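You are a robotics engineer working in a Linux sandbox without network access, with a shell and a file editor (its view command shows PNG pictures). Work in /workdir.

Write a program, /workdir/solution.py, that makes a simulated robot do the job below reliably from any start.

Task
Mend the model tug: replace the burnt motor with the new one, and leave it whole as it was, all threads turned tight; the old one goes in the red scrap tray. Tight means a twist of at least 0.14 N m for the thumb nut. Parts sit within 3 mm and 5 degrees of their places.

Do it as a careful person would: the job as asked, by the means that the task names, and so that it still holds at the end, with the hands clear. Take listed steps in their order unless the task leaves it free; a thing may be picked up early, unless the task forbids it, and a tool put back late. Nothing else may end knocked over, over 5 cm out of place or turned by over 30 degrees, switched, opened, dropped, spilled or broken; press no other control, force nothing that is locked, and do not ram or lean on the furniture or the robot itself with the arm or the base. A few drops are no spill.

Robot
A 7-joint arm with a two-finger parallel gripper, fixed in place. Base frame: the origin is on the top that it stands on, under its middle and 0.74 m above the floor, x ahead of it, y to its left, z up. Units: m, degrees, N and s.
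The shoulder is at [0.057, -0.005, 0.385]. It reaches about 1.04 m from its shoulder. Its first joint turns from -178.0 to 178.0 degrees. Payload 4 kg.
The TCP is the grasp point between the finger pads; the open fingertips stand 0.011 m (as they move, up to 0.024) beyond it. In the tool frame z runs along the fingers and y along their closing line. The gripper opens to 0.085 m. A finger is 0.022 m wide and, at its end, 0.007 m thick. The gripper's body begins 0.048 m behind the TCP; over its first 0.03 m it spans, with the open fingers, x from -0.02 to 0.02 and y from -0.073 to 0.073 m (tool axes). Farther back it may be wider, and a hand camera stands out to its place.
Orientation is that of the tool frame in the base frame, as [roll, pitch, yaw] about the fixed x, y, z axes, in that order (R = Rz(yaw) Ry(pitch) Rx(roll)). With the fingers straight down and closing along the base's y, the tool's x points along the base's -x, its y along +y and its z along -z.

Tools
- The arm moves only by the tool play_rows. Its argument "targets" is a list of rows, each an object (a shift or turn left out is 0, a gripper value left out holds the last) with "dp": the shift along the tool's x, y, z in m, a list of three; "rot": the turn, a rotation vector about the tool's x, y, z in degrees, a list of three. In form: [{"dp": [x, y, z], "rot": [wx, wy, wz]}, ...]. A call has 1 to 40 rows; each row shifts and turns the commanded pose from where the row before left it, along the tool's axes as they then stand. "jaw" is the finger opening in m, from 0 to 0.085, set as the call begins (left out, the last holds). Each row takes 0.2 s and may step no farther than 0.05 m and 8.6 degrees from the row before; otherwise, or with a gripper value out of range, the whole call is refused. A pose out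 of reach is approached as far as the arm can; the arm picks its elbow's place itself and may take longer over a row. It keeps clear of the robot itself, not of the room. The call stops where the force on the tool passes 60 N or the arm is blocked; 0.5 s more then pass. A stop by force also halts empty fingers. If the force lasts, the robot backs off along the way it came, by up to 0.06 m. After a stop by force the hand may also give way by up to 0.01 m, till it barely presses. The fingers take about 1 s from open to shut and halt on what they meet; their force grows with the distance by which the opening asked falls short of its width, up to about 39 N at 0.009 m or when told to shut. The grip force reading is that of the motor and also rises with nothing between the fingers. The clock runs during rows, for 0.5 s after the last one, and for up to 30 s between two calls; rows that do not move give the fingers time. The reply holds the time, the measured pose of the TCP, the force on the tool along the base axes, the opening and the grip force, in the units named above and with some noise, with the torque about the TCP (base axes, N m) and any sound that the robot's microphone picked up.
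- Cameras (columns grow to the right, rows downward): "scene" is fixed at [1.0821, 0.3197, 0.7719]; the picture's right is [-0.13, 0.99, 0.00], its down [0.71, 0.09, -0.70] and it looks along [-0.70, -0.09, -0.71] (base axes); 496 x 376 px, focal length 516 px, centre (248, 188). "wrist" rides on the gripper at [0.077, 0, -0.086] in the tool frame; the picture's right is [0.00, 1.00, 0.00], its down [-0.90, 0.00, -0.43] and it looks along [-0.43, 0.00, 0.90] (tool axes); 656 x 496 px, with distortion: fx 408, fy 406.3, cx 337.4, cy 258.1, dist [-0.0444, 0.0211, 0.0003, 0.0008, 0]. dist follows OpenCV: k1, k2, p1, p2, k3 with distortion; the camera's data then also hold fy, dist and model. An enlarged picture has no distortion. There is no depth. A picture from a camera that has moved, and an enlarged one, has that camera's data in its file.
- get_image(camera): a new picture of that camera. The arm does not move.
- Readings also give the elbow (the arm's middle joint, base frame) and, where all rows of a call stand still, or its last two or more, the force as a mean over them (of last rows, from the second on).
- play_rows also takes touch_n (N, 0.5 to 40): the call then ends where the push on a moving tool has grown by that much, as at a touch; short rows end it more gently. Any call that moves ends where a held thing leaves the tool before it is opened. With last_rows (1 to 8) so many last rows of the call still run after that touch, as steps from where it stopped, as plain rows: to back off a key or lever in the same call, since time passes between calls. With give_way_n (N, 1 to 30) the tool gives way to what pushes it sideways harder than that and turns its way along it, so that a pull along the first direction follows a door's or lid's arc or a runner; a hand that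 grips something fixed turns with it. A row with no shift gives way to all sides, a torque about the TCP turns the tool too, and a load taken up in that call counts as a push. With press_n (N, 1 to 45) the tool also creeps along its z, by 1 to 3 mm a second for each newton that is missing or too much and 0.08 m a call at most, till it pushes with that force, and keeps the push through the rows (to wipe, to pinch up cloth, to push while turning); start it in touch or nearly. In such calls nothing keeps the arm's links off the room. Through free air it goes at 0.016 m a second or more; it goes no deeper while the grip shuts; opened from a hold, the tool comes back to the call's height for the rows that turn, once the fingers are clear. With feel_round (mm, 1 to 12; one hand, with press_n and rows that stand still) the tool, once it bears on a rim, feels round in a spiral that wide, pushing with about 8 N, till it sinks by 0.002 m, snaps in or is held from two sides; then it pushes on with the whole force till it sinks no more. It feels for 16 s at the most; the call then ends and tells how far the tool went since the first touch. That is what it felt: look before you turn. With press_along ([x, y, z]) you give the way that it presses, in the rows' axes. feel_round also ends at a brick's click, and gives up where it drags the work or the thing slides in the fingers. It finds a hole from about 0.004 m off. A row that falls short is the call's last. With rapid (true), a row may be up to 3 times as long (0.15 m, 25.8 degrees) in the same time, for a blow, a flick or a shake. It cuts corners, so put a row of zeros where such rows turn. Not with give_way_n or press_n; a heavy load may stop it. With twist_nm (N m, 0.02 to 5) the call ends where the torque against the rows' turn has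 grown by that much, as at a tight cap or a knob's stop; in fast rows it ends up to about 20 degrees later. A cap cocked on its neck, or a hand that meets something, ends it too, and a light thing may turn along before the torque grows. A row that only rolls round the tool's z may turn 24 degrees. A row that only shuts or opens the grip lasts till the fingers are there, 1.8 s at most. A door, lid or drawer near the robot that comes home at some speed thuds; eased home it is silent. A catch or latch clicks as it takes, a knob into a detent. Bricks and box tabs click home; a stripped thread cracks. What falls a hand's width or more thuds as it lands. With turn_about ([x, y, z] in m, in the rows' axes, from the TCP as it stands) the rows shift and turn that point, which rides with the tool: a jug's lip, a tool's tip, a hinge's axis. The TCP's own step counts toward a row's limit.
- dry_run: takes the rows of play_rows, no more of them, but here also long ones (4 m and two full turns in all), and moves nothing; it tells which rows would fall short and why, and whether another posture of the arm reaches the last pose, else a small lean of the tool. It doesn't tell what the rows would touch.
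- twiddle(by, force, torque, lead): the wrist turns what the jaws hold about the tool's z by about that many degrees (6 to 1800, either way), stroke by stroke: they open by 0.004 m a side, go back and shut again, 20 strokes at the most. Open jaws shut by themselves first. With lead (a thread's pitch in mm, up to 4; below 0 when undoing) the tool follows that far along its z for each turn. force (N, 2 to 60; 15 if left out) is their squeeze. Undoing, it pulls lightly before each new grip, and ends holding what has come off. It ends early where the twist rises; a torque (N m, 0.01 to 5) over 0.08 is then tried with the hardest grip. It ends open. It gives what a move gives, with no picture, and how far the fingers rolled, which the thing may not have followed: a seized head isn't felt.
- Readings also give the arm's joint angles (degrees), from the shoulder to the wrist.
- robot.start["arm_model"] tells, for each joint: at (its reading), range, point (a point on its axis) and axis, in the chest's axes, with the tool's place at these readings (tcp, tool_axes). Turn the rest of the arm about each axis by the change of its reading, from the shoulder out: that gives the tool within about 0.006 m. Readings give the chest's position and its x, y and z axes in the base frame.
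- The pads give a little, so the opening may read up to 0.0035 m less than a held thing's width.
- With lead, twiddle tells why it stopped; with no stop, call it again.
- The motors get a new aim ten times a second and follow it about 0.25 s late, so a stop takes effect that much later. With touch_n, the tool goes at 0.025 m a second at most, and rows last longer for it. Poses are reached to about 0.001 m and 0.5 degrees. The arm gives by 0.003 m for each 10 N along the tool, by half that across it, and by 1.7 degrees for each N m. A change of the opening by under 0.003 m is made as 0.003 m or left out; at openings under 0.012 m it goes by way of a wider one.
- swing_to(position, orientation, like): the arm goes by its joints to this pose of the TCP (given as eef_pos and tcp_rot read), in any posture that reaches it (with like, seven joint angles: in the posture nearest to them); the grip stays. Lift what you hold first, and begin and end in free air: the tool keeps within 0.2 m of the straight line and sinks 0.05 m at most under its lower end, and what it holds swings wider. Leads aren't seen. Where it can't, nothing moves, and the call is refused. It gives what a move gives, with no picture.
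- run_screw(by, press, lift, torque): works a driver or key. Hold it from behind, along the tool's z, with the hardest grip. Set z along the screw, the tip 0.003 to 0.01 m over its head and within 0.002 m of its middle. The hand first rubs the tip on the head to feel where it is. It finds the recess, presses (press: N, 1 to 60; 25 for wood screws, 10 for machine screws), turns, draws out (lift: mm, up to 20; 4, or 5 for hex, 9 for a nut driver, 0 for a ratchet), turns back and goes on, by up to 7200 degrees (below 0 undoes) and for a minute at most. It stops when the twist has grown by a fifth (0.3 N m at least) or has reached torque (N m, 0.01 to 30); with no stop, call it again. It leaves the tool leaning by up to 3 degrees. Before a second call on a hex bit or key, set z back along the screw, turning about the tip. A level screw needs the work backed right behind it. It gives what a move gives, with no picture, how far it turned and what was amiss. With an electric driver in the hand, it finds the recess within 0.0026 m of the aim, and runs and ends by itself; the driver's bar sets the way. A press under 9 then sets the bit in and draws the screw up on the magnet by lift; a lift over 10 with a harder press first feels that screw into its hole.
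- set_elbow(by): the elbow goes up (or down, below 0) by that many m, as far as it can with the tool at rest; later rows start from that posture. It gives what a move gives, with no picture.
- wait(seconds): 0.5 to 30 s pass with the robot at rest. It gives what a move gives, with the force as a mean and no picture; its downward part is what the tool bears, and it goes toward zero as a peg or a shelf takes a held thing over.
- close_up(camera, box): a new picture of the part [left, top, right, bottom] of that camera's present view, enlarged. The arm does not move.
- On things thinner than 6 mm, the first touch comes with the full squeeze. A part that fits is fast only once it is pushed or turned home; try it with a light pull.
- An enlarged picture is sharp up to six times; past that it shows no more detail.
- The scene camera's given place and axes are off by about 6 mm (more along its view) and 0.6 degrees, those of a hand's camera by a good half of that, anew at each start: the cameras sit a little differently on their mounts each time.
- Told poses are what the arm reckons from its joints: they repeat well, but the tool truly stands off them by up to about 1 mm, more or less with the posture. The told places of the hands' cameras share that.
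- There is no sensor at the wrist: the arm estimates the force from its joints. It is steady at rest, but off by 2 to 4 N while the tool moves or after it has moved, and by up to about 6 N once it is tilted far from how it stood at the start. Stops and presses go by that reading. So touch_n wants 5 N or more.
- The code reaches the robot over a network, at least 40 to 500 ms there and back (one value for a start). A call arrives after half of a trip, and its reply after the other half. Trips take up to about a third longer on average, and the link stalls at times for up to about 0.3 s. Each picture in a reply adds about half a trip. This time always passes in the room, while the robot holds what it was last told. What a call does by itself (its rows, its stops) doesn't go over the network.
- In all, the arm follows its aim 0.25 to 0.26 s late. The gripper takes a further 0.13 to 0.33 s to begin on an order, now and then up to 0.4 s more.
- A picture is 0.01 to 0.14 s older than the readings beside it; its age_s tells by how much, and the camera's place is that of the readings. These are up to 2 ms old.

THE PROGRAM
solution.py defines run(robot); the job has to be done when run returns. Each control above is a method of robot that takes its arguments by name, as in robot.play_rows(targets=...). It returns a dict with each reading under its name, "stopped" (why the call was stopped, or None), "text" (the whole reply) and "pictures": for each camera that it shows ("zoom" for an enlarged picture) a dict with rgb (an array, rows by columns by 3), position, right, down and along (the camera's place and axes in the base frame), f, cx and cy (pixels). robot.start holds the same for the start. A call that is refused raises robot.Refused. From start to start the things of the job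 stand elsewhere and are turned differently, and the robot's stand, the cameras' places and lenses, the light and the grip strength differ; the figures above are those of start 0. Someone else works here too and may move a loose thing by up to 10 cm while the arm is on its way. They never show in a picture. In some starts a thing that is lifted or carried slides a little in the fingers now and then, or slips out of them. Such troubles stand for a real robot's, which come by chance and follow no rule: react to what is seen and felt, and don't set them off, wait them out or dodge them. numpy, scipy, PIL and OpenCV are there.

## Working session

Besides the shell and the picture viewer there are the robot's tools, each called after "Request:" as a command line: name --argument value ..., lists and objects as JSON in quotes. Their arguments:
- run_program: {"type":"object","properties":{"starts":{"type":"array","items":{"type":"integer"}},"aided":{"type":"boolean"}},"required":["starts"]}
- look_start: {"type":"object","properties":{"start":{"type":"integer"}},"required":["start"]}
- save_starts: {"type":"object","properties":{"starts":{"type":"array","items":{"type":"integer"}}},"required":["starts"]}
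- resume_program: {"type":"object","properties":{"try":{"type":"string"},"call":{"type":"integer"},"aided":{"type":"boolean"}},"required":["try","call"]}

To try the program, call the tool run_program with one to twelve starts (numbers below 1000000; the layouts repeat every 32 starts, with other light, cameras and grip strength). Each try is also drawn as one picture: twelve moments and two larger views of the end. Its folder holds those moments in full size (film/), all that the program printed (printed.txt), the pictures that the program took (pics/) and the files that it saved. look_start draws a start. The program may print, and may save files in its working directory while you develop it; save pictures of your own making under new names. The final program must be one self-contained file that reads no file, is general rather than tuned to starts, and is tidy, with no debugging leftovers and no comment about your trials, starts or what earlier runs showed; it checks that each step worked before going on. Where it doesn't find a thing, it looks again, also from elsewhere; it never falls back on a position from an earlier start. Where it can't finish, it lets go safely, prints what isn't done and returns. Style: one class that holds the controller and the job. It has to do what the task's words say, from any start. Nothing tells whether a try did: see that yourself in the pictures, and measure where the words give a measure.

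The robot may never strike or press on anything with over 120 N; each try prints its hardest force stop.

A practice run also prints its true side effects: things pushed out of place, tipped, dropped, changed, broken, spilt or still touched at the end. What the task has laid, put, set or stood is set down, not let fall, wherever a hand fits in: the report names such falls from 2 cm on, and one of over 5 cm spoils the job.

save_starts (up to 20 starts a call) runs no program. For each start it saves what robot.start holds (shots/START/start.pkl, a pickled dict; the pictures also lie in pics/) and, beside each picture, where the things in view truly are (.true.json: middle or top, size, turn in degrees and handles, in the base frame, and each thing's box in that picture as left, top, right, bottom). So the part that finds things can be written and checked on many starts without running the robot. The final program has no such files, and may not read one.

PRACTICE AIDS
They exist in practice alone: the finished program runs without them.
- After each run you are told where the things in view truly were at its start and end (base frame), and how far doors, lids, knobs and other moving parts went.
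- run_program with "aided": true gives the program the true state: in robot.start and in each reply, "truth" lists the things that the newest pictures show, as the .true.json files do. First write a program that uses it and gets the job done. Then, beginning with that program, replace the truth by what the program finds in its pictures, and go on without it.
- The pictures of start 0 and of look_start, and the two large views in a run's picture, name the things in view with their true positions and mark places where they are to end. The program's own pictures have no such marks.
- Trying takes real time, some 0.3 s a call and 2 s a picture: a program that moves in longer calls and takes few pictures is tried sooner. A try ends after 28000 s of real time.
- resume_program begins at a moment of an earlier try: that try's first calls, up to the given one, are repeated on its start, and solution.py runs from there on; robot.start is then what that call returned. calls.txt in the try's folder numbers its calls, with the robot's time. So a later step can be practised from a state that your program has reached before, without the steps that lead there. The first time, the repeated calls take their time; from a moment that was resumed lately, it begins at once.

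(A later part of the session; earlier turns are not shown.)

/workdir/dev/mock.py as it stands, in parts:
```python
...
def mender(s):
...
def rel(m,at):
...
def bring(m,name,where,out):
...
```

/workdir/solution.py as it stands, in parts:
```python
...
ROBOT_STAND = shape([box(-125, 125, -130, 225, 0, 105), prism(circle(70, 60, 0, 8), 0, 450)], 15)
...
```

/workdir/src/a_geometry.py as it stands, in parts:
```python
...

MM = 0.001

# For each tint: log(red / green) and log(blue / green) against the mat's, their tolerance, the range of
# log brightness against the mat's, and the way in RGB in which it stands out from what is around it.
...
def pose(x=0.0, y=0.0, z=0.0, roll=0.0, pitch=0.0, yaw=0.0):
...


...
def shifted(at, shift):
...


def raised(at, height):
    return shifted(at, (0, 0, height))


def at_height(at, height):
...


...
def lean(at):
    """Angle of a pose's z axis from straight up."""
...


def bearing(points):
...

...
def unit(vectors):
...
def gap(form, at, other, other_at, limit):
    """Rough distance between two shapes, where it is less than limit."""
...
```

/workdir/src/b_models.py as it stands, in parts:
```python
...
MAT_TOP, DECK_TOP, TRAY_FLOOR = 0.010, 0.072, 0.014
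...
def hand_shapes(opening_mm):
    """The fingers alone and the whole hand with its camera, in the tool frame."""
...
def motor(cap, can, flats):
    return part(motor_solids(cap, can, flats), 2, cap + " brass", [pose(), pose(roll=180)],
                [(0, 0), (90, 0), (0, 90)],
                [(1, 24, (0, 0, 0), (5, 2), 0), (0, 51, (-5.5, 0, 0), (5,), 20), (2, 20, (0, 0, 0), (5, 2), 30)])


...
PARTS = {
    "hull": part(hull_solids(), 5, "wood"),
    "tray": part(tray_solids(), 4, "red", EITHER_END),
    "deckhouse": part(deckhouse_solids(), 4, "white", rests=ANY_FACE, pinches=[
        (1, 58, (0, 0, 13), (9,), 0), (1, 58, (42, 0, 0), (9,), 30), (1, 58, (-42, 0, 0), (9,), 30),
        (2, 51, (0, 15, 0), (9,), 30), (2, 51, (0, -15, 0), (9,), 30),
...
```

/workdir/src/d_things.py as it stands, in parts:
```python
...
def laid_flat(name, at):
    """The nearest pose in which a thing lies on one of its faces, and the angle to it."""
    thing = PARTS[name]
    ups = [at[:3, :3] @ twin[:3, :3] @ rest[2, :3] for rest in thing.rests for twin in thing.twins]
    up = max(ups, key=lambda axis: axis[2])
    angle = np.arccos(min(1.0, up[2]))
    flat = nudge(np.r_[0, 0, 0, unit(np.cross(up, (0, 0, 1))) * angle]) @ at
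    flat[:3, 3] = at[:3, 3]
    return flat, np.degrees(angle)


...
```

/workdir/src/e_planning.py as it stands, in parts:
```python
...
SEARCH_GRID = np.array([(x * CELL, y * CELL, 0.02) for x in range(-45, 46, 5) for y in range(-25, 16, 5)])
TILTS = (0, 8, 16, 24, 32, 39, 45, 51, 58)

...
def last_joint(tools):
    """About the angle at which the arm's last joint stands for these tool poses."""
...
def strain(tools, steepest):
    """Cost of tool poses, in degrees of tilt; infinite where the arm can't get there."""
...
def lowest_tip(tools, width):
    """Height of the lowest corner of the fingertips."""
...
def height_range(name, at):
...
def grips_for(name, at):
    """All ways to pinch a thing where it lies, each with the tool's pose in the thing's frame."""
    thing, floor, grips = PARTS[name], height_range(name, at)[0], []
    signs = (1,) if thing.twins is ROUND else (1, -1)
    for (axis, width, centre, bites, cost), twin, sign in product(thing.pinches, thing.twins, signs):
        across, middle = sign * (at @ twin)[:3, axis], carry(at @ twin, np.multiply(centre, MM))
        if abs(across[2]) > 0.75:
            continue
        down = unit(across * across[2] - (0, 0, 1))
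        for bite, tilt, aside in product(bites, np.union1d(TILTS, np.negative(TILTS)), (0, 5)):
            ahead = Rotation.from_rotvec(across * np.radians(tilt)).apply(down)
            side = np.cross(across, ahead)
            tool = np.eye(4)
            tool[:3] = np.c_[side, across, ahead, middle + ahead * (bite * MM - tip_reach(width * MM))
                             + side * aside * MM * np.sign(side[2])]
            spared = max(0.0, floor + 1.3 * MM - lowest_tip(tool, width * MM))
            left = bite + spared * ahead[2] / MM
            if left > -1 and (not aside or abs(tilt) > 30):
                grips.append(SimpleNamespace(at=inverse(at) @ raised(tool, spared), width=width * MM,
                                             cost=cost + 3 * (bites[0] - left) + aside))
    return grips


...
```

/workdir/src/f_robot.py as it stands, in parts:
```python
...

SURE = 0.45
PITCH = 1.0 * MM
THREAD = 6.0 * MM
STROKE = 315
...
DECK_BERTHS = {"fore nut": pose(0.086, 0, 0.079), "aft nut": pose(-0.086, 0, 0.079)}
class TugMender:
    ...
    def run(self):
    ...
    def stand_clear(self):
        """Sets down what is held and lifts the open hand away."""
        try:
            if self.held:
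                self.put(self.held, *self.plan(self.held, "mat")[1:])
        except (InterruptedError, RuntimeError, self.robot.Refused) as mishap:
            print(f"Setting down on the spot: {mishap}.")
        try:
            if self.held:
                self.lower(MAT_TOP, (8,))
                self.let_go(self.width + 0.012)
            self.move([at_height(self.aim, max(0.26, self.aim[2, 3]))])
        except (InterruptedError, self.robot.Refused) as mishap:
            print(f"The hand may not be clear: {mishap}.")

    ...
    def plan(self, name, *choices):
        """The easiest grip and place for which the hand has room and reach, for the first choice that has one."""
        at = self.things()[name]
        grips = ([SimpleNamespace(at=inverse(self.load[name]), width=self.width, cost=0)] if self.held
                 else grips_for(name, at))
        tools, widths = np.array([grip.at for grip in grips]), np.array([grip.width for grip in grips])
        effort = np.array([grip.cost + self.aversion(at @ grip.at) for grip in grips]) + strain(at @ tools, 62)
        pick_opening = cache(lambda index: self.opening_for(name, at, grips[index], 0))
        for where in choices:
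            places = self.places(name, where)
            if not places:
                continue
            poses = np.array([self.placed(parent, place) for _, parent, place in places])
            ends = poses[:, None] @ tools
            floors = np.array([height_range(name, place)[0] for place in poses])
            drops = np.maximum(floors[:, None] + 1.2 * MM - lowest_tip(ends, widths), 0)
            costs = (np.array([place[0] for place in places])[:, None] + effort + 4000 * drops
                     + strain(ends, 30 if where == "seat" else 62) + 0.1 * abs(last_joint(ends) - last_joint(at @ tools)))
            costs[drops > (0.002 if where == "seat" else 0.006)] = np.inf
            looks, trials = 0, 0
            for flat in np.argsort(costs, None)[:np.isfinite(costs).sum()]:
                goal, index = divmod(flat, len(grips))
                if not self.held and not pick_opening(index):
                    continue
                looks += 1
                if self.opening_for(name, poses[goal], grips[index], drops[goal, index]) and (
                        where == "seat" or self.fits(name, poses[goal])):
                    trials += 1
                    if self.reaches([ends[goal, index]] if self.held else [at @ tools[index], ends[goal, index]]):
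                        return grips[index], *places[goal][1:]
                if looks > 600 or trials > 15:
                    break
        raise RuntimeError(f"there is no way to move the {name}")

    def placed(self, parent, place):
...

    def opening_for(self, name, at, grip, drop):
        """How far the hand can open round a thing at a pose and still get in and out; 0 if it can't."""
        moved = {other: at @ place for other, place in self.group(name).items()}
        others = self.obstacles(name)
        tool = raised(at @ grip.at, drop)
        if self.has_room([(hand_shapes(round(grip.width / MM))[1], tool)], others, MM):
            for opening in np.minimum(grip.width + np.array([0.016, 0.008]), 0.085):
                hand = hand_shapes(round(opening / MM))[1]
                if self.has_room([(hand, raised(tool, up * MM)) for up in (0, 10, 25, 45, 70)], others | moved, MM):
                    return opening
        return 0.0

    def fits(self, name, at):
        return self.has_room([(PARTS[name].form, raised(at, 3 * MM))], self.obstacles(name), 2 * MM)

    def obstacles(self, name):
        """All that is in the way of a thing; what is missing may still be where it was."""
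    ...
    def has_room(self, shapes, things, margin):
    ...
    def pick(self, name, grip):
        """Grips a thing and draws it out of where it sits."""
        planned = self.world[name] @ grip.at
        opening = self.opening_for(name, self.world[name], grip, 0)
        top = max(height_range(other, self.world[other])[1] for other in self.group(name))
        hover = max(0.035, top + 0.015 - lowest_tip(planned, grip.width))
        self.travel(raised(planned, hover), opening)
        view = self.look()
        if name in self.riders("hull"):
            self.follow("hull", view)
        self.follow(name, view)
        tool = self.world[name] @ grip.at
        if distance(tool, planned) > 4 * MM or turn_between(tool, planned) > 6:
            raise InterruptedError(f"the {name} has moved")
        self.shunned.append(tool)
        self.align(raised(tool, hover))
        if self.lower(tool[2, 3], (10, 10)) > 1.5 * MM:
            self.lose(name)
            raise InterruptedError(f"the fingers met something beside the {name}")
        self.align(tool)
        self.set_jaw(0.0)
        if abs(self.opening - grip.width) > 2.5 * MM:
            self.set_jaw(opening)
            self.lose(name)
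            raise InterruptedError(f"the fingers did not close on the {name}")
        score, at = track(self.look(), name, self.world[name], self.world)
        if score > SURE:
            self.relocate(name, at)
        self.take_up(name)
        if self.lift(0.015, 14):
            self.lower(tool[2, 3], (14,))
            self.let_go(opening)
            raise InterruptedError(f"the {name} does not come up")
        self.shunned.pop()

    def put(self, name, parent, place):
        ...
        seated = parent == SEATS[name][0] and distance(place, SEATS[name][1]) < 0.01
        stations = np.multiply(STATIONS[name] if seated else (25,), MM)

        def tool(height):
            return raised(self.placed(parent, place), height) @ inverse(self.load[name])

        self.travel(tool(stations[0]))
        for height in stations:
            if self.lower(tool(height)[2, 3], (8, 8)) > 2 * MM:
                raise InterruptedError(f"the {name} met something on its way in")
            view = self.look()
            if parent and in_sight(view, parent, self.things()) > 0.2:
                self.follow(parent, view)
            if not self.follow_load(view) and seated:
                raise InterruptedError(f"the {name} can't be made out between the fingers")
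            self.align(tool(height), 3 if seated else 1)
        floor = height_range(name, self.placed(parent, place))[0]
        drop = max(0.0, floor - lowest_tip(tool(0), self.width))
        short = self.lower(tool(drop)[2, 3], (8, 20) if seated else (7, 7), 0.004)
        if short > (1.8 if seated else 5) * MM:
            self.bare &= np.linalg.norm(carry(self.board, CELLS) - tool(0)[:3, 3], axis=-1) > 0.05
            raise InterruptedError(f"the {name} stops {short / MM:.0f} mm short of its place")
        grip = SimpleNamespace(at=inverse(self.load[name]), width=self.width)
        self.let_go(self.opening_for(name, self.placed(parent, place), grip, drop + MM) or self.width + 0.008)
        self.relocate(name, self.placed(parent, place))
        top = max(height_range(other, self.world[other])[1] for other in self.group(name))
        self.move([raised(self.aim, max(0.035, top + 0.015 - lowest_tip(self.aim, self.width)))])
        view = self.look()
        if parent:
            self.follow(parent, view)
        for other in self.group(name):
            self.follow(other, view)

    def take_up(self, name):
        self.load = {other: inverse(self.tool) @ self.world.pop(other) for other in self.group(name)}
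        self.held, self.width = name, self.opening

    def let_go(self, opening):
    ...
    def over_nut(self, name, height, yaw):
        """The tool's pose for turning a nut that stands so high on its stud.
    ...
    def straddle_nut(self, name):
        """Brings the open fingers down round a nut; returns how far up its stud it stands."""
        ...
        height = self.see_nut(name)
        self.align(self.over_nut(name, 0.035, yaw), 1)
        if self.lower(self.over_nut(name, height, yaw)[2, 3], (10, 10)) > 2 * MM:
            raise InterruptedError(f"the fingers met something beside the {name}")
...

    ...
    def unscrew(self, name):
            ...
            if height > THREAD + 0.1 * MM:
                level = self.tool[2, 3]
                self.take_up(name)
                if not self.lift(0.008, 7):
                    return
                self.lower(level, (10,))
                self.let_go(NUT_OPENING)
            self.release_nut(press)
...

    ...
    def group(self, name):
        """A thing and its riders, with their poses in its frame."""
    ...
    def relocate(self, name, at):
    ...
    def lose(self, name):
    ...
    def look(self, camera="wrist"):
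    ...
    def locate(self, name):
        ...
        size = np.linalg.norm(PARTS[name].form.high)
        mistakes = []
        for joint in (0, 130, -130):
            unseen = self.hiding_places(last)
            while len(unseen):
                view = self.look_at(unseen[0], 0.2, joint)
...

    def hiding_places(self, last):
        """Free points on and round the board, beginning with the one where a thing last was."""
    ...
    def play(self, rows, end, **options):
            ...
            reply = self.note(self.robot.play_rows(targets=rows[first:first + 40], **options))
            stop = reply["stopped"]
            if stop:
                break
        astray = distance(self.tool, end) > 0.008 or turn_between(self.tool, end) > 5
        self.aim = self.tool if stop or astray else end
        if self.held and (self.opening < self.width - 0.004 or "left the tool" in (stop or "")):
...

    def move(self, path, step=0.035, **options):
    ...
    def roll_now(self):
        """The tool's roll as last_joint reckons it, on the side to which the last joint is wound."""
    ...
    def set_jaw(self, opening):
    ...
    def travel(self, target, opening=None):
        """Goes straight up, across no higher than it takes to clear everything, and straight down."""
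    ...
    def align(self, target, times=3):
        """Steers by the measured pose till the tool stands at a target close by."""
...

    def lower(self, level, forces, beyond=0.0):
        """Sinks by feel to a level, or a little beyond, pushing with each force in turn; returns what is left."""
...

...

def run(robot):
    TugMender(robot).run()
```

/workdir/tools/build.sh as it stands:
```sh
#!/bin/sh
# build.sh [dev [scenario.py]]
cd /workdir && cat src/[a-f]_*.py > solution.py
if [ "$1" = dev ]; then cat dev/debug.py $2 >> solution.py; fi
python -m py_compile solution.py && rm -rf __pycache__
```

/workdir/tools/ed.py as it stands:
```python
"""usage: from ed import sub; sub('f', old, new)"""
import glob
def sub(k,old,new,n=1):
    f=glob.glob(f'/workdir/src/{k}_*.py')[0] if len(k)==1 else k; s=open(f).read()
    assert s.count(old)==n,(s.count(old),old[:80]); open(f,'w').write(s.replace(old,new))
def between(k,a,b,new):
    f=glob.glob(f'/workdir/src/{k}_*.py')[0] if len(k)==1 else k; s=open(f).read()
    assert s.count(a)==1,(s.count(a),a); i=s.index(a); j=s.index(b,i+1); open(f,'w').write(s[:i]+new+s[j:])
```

```bash
cd /workdir && cat > /tmp/e1.py <<'E'
from ed import *
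sub('f','''        mistakes = []
        for joint in (0, 130, -130):
            unseen = self.hiding_places(last)
''','''        for joint in (0, 130, -130):
            unseen, mistakes = self.hiding_places(last), []
''')
sub('a','MM = 0.001\n','MM = 0.001\nUP = np.array([0.0, 0.0, 1.0])\n')
sub('a','return shifted(at, (0, 0, height))','return shifted(at, UP * height)')
sub('d','np.cross(up, (0, 0, 1))','np.cross(up, UP)')
sub('e','across * across[2] - (0, 0, 1)','across * across[2] - UP')
sub('f','self.lower(MAT_TOP, (8,))','self.lower(at_height(self.aim, MAT_TOP), (8,))')
sub('f','''        pick_opening = cache(lambda index: self.opening_for(name, at, grips[index], 0))
''','''        can_pick = cache(lambda index: self.held or self.access(name, at, grips[index], slanting=True))
        rolls = self.roll_now() if self.held else last_joint(at @ tools)
''')
sub('f','0.1 * abs(last_joint(ends) - last_joint(at @ tools))','0.1 * abs(last_joint(ends) - rolls)')
sub('f','if not self.held and not pick_opening(index):','if not can_pick(index):')
sub('f','if self.opening_for(name, poses[goal], grips[index], drops[goal, index]) and (','if self.access(name, poses[goal], grips[index], drops[goal, index]) and (')
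between('f','    def opening_for(','    def fits(','''    def access(self, name, at, grip, drop=0.0, slanting=False):
        """How the hand gets to a thing at a pose and away: (its opening, the way out), or None.

        The way out is straight up or else, if it may be slanting, back along the fingers.
        """
        others = self.obstacles(name)
        things = others | {other: at @ place for other, place in self.group(name).items()}
        tool = raised(at @ grip.at, drop)
        if not self.has_room([(hand_shapes(round(grip.width / MM))[1], tool)], others, MM):
            return None
        for way in [UP] + [-tool[:3, 2]] * slanting:
            shifts = [way * share * RETREAT for share in (0, 0.15, 0.35, 0.65, 1)]
            shifts += [shifts[-1] + UP * height for height in (0.04, 0.08) if way is not UP]
            load = [(PARTS[name].form, shifted(at, shift)) for shift in shifts[2:]]
            if at[2, 3] > DECK_TOP or self.has_room(load, others, 2 * MM):
                for opening in np.minimum(grip.width + np.array([0.016, 0.008]), 0.085):
                    hand = hand_shapes(round(opening / MM))[1]
                    if self.has_room([(hand, shifted(tool, shift)) for shift in shifts], things, MM):
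                        return opening, way
        return None

''')
between('f','''        opening = self.opening_for(name, self.world[name], grip, 0)''','''        view = self.look()
        if name in self.riders''','''        opening, way = self.access(name, self.world[name], grip, slanting=True)
        hover = way * (self.headroom(name, planned, grip.width) if way is UP else RETREAT)
        self.travel(shifted(planned, hover), opening)
''')
sub('f','''        self.align(raised(tool, hover))
        if self.lower(tool[2, 3], (10, 10)) > 1.5 * MM:
''','''        self.align(shifted(tool, hover))
        if self.lower(tool, (10, 10), way=way) > 1.5 * MM:
            self.move([shifted(tool, hover)])
''')
sub('f','''            self.set_jaw(opening)
            self.lose(name)
''','''            self.set_jaw(opening)
            self.move([shifted(tool, hover)])
            self.lose(name)
''')
sub('f','''        if self.lift(0.015, 14):
            self.lower(tool[2, 3], (14,))
            self.let_go(opening)
''','''        if self.lift(UP * 0.015 if way is UP else hover, 14):
            self.lower(tool, (14,), way=way)
            self.let_go(opening)
            self.move([shifted(tool, hover)])
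''')
sub('f','self.lower(tool(height)[2, 3], (8, 8))','self.lower(tool(height), (8, 8))')
sub('f','self.lower(tool(drop)[2, 3], (8, 20)','self.lower(tool(drop), (8, 20)')
between('f','''        self.let_go(self.opening_for(''','''        view = self.look()
        if parent:''','''        access = self.access(name, self.placed(parent, place), grip, drop + MM)
        self.let_go(access[0] if access else self.width + 0.008)
        self.relocate(name, self.placed(parent, place))
        self.move([raised(self.aim, self.headroom(name, self.aim, self.width))])
''')
sub('f','''    def take_up(self, name):''','''    def headroom(self, name, tool, width):
        """How far a tool has to rise for its fingers to be well above a thing."""
        top = max(height_range(other, self.world[other])[1] for other in self.group(name))
        return max(0.035, top + 0.015 - lowest_tip(tool, width))

    def take_up(self, name):''')
sub('f','self.lower(self.over_nut(name, height, yaw)[2, 3], (10, 10))','self.lower(self.over_nut(name, height, yaw), (10, 10))')
sub('f','''                level = self.tool[2, 3]
                self.take_up(name)
                if not self.lift(0.008, 7):
                    return
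                self.lower(level, (10,))
''','''                start = self.tool
                self.take_up(name)
                if not self.lift(UP * 0.008, 7):
                    return
                self.lower(start, (10,))
''')
between('f','    def lower(self','\n\ndef run(robot)','''    def lower(self, target, forces, beyond=0.0, way=UP):
        """Sinks by feel as deep as a target, or a little beyond, pushing with each force in turn.

        It goes against the way out; returns how far is left.
        """
        def left():
            return (self.tool - target)[:3, 3] @ way

        for force in forces:
            end = shifted(self.aim, -way * (left() + beyond))
            if left() < 1.2 * MM or not self.move([end], 0.003 if beyond else 0.005, touch_n=force):
                break
        return left()

    def lift(self, shift, force):
        """Draws the held thing out; tells whether it is held back."""
        return self.move([shifted(self.aim, shift)], 0.003, touch_n=force)
''')
sub('f','SURE = 0.45\n','SURE = 0.45\nRETREAT = 0.07\n')
E
PYTHONPATH=tools python /tmp/e1.py; cat > /tmp/m1.py <<'E'
for s in range(32):
    try: m=mender(s)
    except Exception as e: print(s,'no shot'); continue
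    out=[]; bring(m,'deckhouse','aside',out)
    for n in('fore nut','aft nut'): m.relocate(n,m.world['hull']@DECK_BERTHS[n])
    bring(m,'clamp','aside',out); m.relocate('burnt motor',m.world['tray']@pose(z=.024)); W=dict(m.world); M=W['new motor']; res=[]
    for d in(.07,.085,.1):
      for dy in (0,):
        m.world=dict(W); P=shifted(M,-unit(M[:3,3]*(1,1,0))*d); q=inverse(m.board)@P
        if q[0,3]<-.38: P=raised(P,-.01)
        g=gap(PARTS['new motor'].form,P,ROBOT_STAND,np.eye(4),.1)
        if g>.06: continue
        if g<0: res.append('in'); continue
        m.world['new motor']=P; out=[]; t=time.time()
        try: bring(m,'new motor','seat',out); res.append('(%.0f,%.0f) %d:%s %.0fs'%(*P[:2,3]*1000,len(out),out[0].split(' w')[-1],time.time()-t))
        except RuntimeError as e: res.append('(%.0f,%.0f,%.0f) FAIL %.0fs'%(*P[:2,3]*1000,bearing(P[:3,0]),time.time()-t))
    if res: print(s,' | '.join(res),flush=True)
E
python dev/mock.py "$(cat /tmp/m1.py)" 2>&1 | tail -30
```

```text
2 (115,-208) 1:24 t8/8 j161/0 0s | (107,-195) 1:24 t16/16 j165/0 0s
3 (125,179) 2:51 t39/39 j-29/3 0s | (116,167) 2:51 t51/51 j155/99 0s | (108,155,-78) FAIL 0s
4 (226,-136) 1:24 t16/16 j46/15 0s | (213,-128) 1:24 t16/16 j45/15 0s | (200,-120) 2:24 t24/24 j38/6 0s
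5 (210,-84) 1:24 t16/16 j158/7 0s | (196,-78) 2:24 t24/24 j-18/-22 0s | (182,-73) 2:24 t24/24 j-17/-17 0s
6 (139,153) 2:51 t45/45 j141/-49 1s | (129,142) 3:51 t58/32 j148/3 1s | (119,131,-121) FAIL 0s
8 (36,-170) 2:24 t24/24 j31/2 0s | (33,-156) 2:24 t39/39 j24/2 0s | (29,-141,-44) FAIL 0s
9 (27,238) 2:24 t32/32 j-16/-3 0s | (25,223) 2:24 t51/51 j166/117 0s | (24,208,70) FAIL 0s
11 (203,-84) 2:51 t16/16 j-9/-12 0s | (189,-79) 2:24 t32/32 j35/5 0s | (176,-73) 2:51 t24/24 j-6/-4 0s
12 (209,-146) 1:24 t16/16 j24/15 0s | (196,-138) 1:24 t16/16 j24/15 0s
18 (30,227) 2:24 t39/39 j169/102 0s | (28,212,-103) FAIL 0s | (26,198,-103) FAIL 0s
19 (43,245) 2:51 t39/39 j160/95 0s | (41,230,-31) FAIL 0s | (38,216,-31) FAIL 0s
20 (-3,259) 2:51 t8/8 j5/4 0s | (-2,244) 2:51 t24/24 j3/3 0s | (-2,229) 2:51 t45/45 j2/3 0s
21 (179,127) 2:51 t16/16 j-17/-85 0s | (167,118) 2:51 t24/24 j-15/4 0s | (155,109) 2:51 t24/24 j-15/4 0s
24 (159,292) 1:24 t0/0 j112/4 0s | (152,279) 1:24 t0/0 j111/4 0s | (145,266) 1:24 t0/0 j111/4 0s
26 (211,-90) 1:24 t16/16 j-20/5 0s | (198,-84) 2:24 t24/24 j-16/-5 0s | (184,-79) 2:24 t24/24 j-15/-5 0s
28 (174,246) 1:24 t0/0 j-109/9 0s | (166,234) 2:51 t8/8 j-18/-1 0s | (157,222) 2:51 t8/8 j-18/-1 0s
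```

```bash
cd /workdir && cat > /tmp/m2.py <<'E'
for s,d in((3,.1),(6,.1),(8,.1),(9,.1),(18,.085),(19,.085)):
    m=mender(s); M=m.world['new motor']; P=shifted(M,-unit(M[:3,3]*(1,1,0))*d); q=inverse(m.board)@P
    if q[0,3]<-.38: P=raised(P,-.01)
    m.world['new motor']=P; G=grips_for('new motor',P); res=[]
    for g in G:
        t=P@g.at
        if t[2,0]<=0 or 180-lean(t)<30: continue
        h=hand_shapes(round(g.width/MM))[1]; h2=hand_shapes(round(g.width/MM)+8)[1]
        gs=[gap(hh,t,*f,.02)*1000 for hh in(h,h2) for f in m.fixtures]
        res.append((min(gs),g.width*1000,180-lean(t),float(strain(t,62)),last_joint(t),np.round(gs),bool(m.access('new motor',P,g,slanting=True))))
    res.sort(key=lambda r:-r[0]); print(s,P[:3,3]*1000,bearing(P[:3,0]).round(),rel(m,P))
    for r in res[:3]: print('   ',*[np.round(x,1) for x in r[:-1]],r[-1])
E
python dev/mock.py "$(cat /tmp/m2.py)" 2>&1 | tail -30
```

```text
3 [107.91 154.62  20.  ] -78.0 (-355 -15 20|0 0 -168)
    -2.0 51.0 58.0 81.3 157.5 [-1.  1. 11. -2.  2. 12.] False
    -2.0 51.0 58.0 81.3 157.5 [-1.  1. 11. -2.  2. 12.] False
    -3.0 51.0 58.0 81.1 157.4 [-3.  2. 12. -3.  3. 13.] False
6 [118.99 131.21  20.  ] -121.0 (-333 101 20|0 0 -166)
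    -5.2 51.0 58.0 73.2 150.2 [-4.  1. 11. -5.  2. 12.] False
    -5.2 51.0 58.0 73.2 150.2 [-4.  1. 11. -5.  2. 12.] False
    -7.1 51.0 58.0 73.0 149.9 [-6.  2. 12. -7.  3. 13.] False
8 [  29.48 -140.94   10.  ] -44.0 (-389 14 10|0 0 1)
    -0.1 24.0 58.0 85.0 -160.9 [ 2. -0.  4.  1.  0.  4.] False
    -0.1 24.0 58.0 85.0 -160.9 [ 2. -0.  4.  1.  0.  4.] False
    -0.2 24.0 58.0 84.9 -160.8 [ 2.  0.  2.  1. -0.  3.] False
9 [ 23.6  207.81  20.  ] 70.0 (-302 119 20|0 0 -20)
    -2.6 24.0 58.0 91.9 167.2 [-2.  1. 11. -3.  2. 12.] False
    -2.6 24.0 58.0 91.9 167.2 [-2.  1. 11. -3.  2. 12.] False
    -3.6 24.0 58.0 91.9 167.2 [-3.  1. 11. -4.  2. 12.] False
18 [ 28.47 212.39  20.  ] -103.0 (-298 65 20|0 0 167)
    3.3 24.0 58.0 95.8 170.7 [ 4.  4. 14.  3.  4. 14.] False
    3.3 24.0 58.0 95.8 170.7 [ 4.  4. 14.  3.  4. 14.] False
    1.4 24.0 58.0 95.8 170.7 [ 4.  1. 11.  3.  2. 12.] False
19 [ 40.87 230.47  20.  ] -31.0 (-280 102 20|0 0 -121)
    1.4 51.0 58.0 87.4 163.1 [ 3.  1. 11.  3.  2. 12.] False
    1.4 51.0 58.0 87.4 163.1 [ 3.  1. 11.  3.  2. 12.] False
    0.3 51.0 58.0 87.3 163.0 [ 1.  2. 12.  0.  3. 13.] False
```

```bash
cd /workdir && cat > /tmp/e1.py <<'E'
from ed import *
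sub('e','TILTS = (0, 8, 16, 24, 32, 39, 45, 51, 58)','TILTS = (0, 8, 16, 24, 32, 39, 45, 51, 58, 64)')
sub('f','strain(at @ tools, 62)','strain(at @ tools, 66)')
sub('f','if where == "seat" else 62)','if where == "seat" else 66)')
sub('f','''        The way out is straight up or else, if it may be slanting, back along the fingers.
''','''        The way out is straight up or else, if it may be slanting, back along the fingers or flatter still.
''')
sub('f','for way in [UP] + [-tool[:3, 2]] * slanting:','for way in [UP] + [-tool[:3, 2], unit(-tool[:3, 2] * (1, 1, 0.3))] * slanting:')
sub('b','''[(1, 24, (0, 0, 0), (5, 2), 0), (0, 51, (-5.5, 0, 0), (5,), 20), (2, 20, (0, 0, 0), (5, 2), 30)])''','''[(1, 24, (0, 0, 0), (5, 2), 0), (0, 51, (-5.5, 0, 0), (5, 1), 20), (2, 20, (0, 0, 0), (5, 2), 30),
                 (1, 24, (13, 0, 0), (4,), 35), (1, 24, (-13, 0, 0), (4,), 35)])''')
E
PYTHONPATH=tools python /tmp/e1.py; python dev/mock.py "$(cat /tmp/m1.py)" 2>&1 | grep -E "^(3|6|8|9|18|19|20) "
```

```text
3 (125,179) 2:51 t39/39 j-29/3 0s | (116,167) 2:51 t51/51 j155/99 0s | (108,155) 2:51 t64/64 j158/97 1s
6 (139,153) 2:51 t39/39 j-42/2 0s | (129,142,-121) FAIL 1s | (119,131,-121) FAIL 0s
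8 (36,-170) 2:24 t24/24 j31/2 0s | (33,-156) 2:24 t39/39 j24/2 0s | (29,-141,-44) FAIL 1s
9 (27,238) 2:24 t16/16 j-20/-4 0s | (25,223) 2:24 t32/32 j164/149 0s | (24,208) 2:24 t51/51 j167/119 1s
18 (30,227) 2:24 t24/24 j168/91 0s | (28,212) 2:24 t39/39 j169/105 1s | (26,198,-103) FAIL 0s
19 (43,245) 2:51 t32/32 j159/127 0s | (41,230,-31) FAIL 1s | (38,216,-31) FAIL 1s
20 (-3,259) 2:51 t8/8 j5/4 0s | (-2,244) 2:51 t24/24 j3/3 0s | (-2,229) 2:51 t39/39 j2/3 0s
```

```bash
cd /workdir && cat > /tmp/m2.py <<'E'
for s,d in((6,.085),(8,.1),(18,.1),(19,.085),(19,.1)):
    m=mender(s); M=m.world['new motor']; P=shifted(M,-unit(M[:3,3]*(1,1,0))*d); q=inverse(m.board)@P
    if q[0,3]<-.38: P=raised(P,-.01)
    out=[]; bring(m,'deckhouse','aside',out)
    for n in('fore nut','aft nut'): m.relocate(n,m.world['hull']@DECK_BERTHS[n])
    bring(m,'clamp','aside',out); m.relocate('burnt motor',m.world['tray']@pose(z=.024))
    m.world['new motor']=P; G=grips_for('new motor',P); res=[]
    print(s,P[:3,3]*1000,bearing(P[:3,0]).round(),rel(m,P),out)
    for g in G:
        t=P@g.at
        if t[2,0]<=0 or 180-lean(t)<30: continue
        h=hand_shapes(round(g.width/MM))[1]; h2=hand_shapes(round(g.width/MM)+8)[1]
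        gs=[gap(hh,t,*f,.02)*1000 for hh in(h,h2) for f in m.fixtures]
        ld=[min(gap(PARTS['new motor'].form,shifted(P,w*k*.07),*f,.02) for f in m.fixtures)*1000 for w in(-t[:3,2],unit(-t[:3,2]*(1,1,.3))) for k in(.35,.65,1)]
        res.append((min(gs),g.width*1000,180-lean(t),float(strain(t,66)),last_joint(t),np.round(gs),np.round(ld),bool(m.access('new motor',P,g,slanting=True))))
    res.sort(key=lambda r:-r[0])
    for r in res[:4:2]: print('   ',*[np.round(x,1) for x in r[:-1]],r[-1])
    print('   accessible',sum(r[-1] for r in res))
    out=[]
    try: bring(m,'new motor','seat',out)
    except RuntimeError: pass
    print('   ',out)
E
python dev/mock.py "$(cat /tmp/m2.py)" 2>&1 | tail -30
```

```text
6 [129.07 142.32  20.  ] -121.0 (-318 102 20|0 0 -166) ['deckh>(0 -140 36|0 0 -15) w58 t0/0 j6/7', 'clamp>(-190 -130 14|0 0 0) w44 t0/0 j6/33']
    4.2 51.0 64.0 79.0 149.8 [ 7.  4. 14.  6.  5. 15.] [11. 20. 20.  4.  7. 10.] True
    2.7 51.0 58.0 72.8 148.2 [ 4.  4. 14.  3.  5. 15.] [13. 18. 20.  5.  8. 13.] True
   accessible 14
    []
8 [  29.48 -140.94   10.  ] -44.0 (-389 14 10|0 0 1) ['deckh>(0 -140 36|0 0 -15) w58 t0/0 j16/15', 'clamp>(-190 -120 14|0 0 0) w44 t0/0 j16/43']
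    0.1 24.0 64.0 91.3 -161.2 [3. 0. 1. 1. 0. 2.] [ 1. 10. 20. -5. -3.  0.] False
    0.0 24.0 64.0 91.8 -161.6 [5. 1. 2. 5. 0. 3.] [ 1. 10. 20. -5. -3.  0.] False
   accessible 0
    []
18 [ 26.48 197.53  20.  ] -103.0 (-312 67 20|0 0 167) ['deckh>(0 -140 36|0 0 -15) w58 t0/0 j4/4', 'clamp>(-190 -110 14|0 0 0) w44 t0/0 j4/24']
    2.9 24.0 64.0 102.2 171.1 [ 4.  3. 13.  4.  3. 13.] [11. 12. 12.  4.  7. 10.] False
    1.4 24.0 58.0 95.9 170.8 [ 2.  1. 11.  2.  2. 12.] [13.  8.  8.  5.  8. 13.] False
   accessible 0
    []
19 [ 40.87 230.47  20.  ] -31.0 (-280 102 20|0 0 -121) ['deckh>(0 -140 36|0 0 -15) w58 t0/0 j9/9', 'clamp>(-190 -110 14|0 0 0) w44 t0/0 j9/31']
    4.2 51.0 64.0 94.1 163.7 [ 8.  4. 14.  6.  5. 15.] [11. 20. 20.  4.  7. 10.] False
    3.1 51.0 58.0 87.5 163.2 [ 4.  4. 14.  3.  5. 15.] [13. 18. 20.  5.  8. 13.] False
   accessible 0
    []
19 [ 38.25 215.7   20.  ] -31.0 (-294 105 20|0 0 -121) ['deckh>(0 -140 36|0 0 -15) w58 t0/0 j9/9', 'clamp>(-190 -110 14|0 0 0) w44 t0/0 j9/31']
    -2.5 51.0 64.0 94.2 163.8 [-2.  1. 11. -3.  2. 12.] [11. 12. 20.  4.  7. 10.] False
    -2.5 51.0 64.0 94.2 163.8 [-2.  1. 11. -3.  2. 12.] [11. 12. 20.  4.  7. 10.] False
   accessible 0
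    []
```

```bash
cd /workdir && sed -i 's/looks > 600/looks > 4000/' src/f_robot.py && cat > /tmp/m2.py <<'E'
for s,d in((6,.085),(18,.1),(19,.085)):
    m=mender(s); M=m.world['new motor']; P=shifted(M,-unit(M[:3,3]*(1,1,0))*d); q=inverse(m.board)@P
    out=[]; bring(m,'deckhouse','aside',out)
    for n in('fore nut','aft nut'): m.relocate(n,m.world['hull']@DECK_BERTHS[n])
    bring(m,'clamp','aside',out); m.relocate('burnt motor',m.world['tray']@pose(z=.024))
    m.world['new motor']=P; G=grips_for('new motor',P); res=[]
    for g in G:
        t=P@g.at
        if t[2,0]<=0 or 180-lean(t)<30: continue
        h=hand_shapes(round(g.width/MM)+8)[1]
        if min(gap(h,t,*f,.02) for f in m.fixtures)<.001: continue
        ob=dict(stand=m.fixtures[0],board=m.fixtures[1],sur=m.fixtures[2],**{n:(PARTS[n].form,a) for n,a in m.world.items()})
        res.append((round(g.width*1000),round(180-lean(t)),{n:k for k in(1,.65,.35,.15,0) for n,f in ob.items() if gap(h,shifted(t,-t[:3,2]*.07*k),*f,.02)<.001}))
    print(s,res[:6])
    out=[]; t0=time.time()
    try: bring(m,'new motor','seat',out)
    except RuntimeError: pass
    print('   ',out,time.time()-t0)
E
python dev/mock.py "$(cat /tmp/m2.py)" 2>&1 | tail -30
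```

```text
6 [(51, 58, {}), (51, 64, {}), (51, 64, {}), (51, 58, {}), (51, 58, {}), (51, 64, {})]
    ['new m>(-150 110 22|90 0 105) w51 t64/26 j150/4 2s', 'new m>(-60 120 20|0 0 75) w51 t45/45 j3/-49', 'new m>hull w24 t0/0 j65/6'] 2.2456090450286865
18 [(24, 58, {'hull': 0}), (24, 64, {'hull': 0, 'aft nut': 0}), (24, 64, {'hull': 0, 'aft nut': 0}), (24, 58, {'hull': 0}), (24, 64, {'hull': 0, 'aft nut': 0}), (24, 64, {'hull': 0, 'aft nut': 0})]
    [] 0.4947793483734131
19 [(51, 58, {'hull': 0, 'aft nut': 1}), (51, 64, {'hull': 0, 'aft nut': 0}), (51, 64, {'hull': 0, 'aft nut': 0}), (51, 58, {'hull': 0, 'aft nut': 0.35}), (51, 58, {'hull': 0}), (51, 64, {'hull': 0, 'aft nut': 0})]
    [] 0.5706689357757568
```

```bash
cd /workdir
cat > /tmp/sc.py <<'E'
def scenario(m):
    R=m.robot
    def show(tag,r): print(tag,np.round(np.array(r['eef_pos'])*1000),r['stopped'],[k for k in r if 'reach' in k or 'short' in k], r['text'][:260].replace('\n',' | ') if tag=='out' else '')
    m.move([pose(.6,0,.4,180,0,0)]); show('a',m.reply)
    show('out',R.play_rows(targets=[{'dp':[.04,0,0]}]*12))
    show('still',R.play_rows(targets=[{}]))
    show('back',R.play_rows(targets=[{'dp':[-.04,0,0]}]*5))
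    show('back',R.play_rows(targets=[{'dp':[-.04,0,0]}]*7))
E
tools/build.sh dev /tmp/sc.py
```

```text
(no output)
```

Request:
run_program --starts '[0]' --aided true

```text
start 0: the program ran to its end; ended at 2 s after 1 calls; force stops 0; side effects: none; picture: runs/024_start0/film.png
truly, at the start (base frame, m): new motor middle [0.313, 0.251, 0.02], turned -167.0 degrees; tug deckhouse middle [0.462, 0.26, 0.102], turned 45.0 degrees; tug wheelhouse middle [0.486, 0.284, 0.143], turned 45.0 degrees; yellow funnel middle [0.44, 0.238, 0.143], turned 45.0 degrees; tug tray top [0.592, 0.461, 0.014], turned 45.0 degrees; tug hull middle [0.462, 0.26, 0.062], turned 45.0 degrees; tug repair board middle [0.483, 0.238, 0.005], turned 45.0 degrees
truly, at the end (base frame, m): new motor middle [0.313, 0.251, 0.02], turned -167.0 degrees; tug deckhouse middle [0.462, 0.26, 0.102], turned 45.0 degrees; tug wheelhouse middle [0.486, 0.284, 0.143], turned 45.0 degrees; yellow funnel middle [0.44, 0.238, 0.143], turned 45.0 degrees; tug tray top [0.592, 0.461, 0.014], turned 45.0 degrees; tug hull middle [0.462, 0.26, 0.062], turned 45.0 degrees; tug repair board middle [0.483, 0.238, 0.005], turned 45.0 degrees
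Traceback (most recent call last):
  File "solution.py", line 1708, in run
    try: (scenario(m) if 'scenario' in globals() else m.run())
          ~~~~~~~~^^^
  File "solution.py", line 1714, in scenario
    m.move([pose(.6,0,.4,180,0,0)]); show('a',m.reply)
    ~~~~~~^^^^^^^^^^^^^^^^^^^^^^^^^
  File "solution.py", line 1575, in move
    return self.play(rows_along(self.aim, path, step, 8.0), path[-1], **options)
           ~~~~~~~~~^^^^^^^^^^^^^^^^^^^^^^^^^^^^^^^^^^^^^^^^^^^^^^^^^^^^^^^^^^^^
  File "solution.py", line 1571, in play
    raise InterruptedError(stop or "the arm did not get there")
InterruptedError: the arm did not get there
t 2.1 pics 0
```

```bash
cd /workdir && cat > /tmp/sc.py <<'E'
def scenario(m):
    R=m.robot
    def show(tag,r): print(tag,np.round(np.array(r['eef_pos'])*1000),np.round(r['tcp_rot']),round(r['joint angles'][6]),r['stopped'],[(k,r[k]) for k in r if 'reach' in k or 'short' in k])
    show('out',R.play_rows(targets=[{'dp':[-.04,0,0]}]*12))
    show('still',R.play_rows(targets=[{}]))
    show('back',R.play_rows(targets=[{'dp':[.04,0,0]}]*5))
    show('back',R.play_rows(targets=[{'dp':[.04,0,0]}]*2))
    show('roll',R.play_rows(targets=[{'rot':[0,0,-8]}]*15))
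    show('still',R.play_rows(targets=[{}]))
    show('back',R.play_rows(targets=[{'rot':[0,0,8]}]*5))
E
tools/build.sh dev /tmp/sc.py
```

```text
(no output)
```

Request:
run_program --starts '[0]' --aided true

```text
start 0: the program ran to its end; ended at 11 s after 7 calls; force stops 0; side effects: none; picture: runs/025_start0/film.png
truly, at the start (base frame, m): new motor middle [0.313, 0.251, 0.02], turned -167.0 degrees; tug deckhouse middle [0.462, 0.26, 0.102], turned 45.0 degrees; tug wheelhouse middle [0.486, 0.284, 0.143], turned 45.0 degrees; yellow funnel middle [0.44, 0.238, 0.143], turned 45.0 degrees; tug tray top [0.592, 0.461, 0.014], turned 45.0 degrees; tug hull middle [0.462, 0.26, 0.062], turned 45.0 degrees; tug repair board middle [0.483, 0.238, 0.005], turned 45.0 degrees
truly, at the end (base frame, m): new motor middle [0.313, 0.251, 0.02], turned -167.0 degrees; tug deckhouse middle [0.462, 0.26, 0.102], turned 45.0 degrees; tug wheelhouse middle [0.486, 0.284, 0.143], turned 45.0 degrees; yellow funnel middle [0.44, 0.238, 0.143], turned 45.0 degrees; tug tray top [0.592, 0.461, 0.014], turned 45.0 degrees; tug hull middle [0.462, 0.26, 0.062], turned 45.0 degrees; tug repair board middle [0.483, 0.238, 0.005], turned 45.0 degrees
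out [732.  25. 372.] [-180.    0. -180.] 175 None [('out of reach, approached as far as the arm can', 'row 5 (row 5: joint 7 at its end (1 is at the shoulder); short by 0.005 m and 0.0 degrees)')]
still [732.  25. 371.] [-180.    0. -180.] 175 None []
back [531.  25. 372.] [-180.    0. -180.] 152 None []
back [451.  25. 371.] [-180.    0. -180.] 152 None []
roll [450.  26. 370.] [-180.    0. -111.] 175 None [('out of reach, approached as far as the arm can', 'row 9 (row 9: joint 6, 7 at its end (1 is at the shoulder); short by 0.001 m and 3.0 degrees)')]
still [450.  26. 371.] [ 180.    0. -112.] 175 None []
back [450.  26. 371.] [-180.    0. -152.] 145 None []
t 0.0 pics 0
```

```bash
cd /workdir && cat > /tmp/e1.py <<'E'
from ed import *
sub('f','''            stop = reply["stopped"]
            if stop:
                break
''','''            stop, short = reply["stopped"], any(key.startswith("out of reach") for key in reply)
            if stop or short:
                break
''')
sub('f','self.aim = self.tool if stop or astray else end','self.aim = self.tool if stop or short or astray else end')
E
PYTHONPATH=tools python /tmp/e1.py; tools/build.sh dev
```

```text
(no output)
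```

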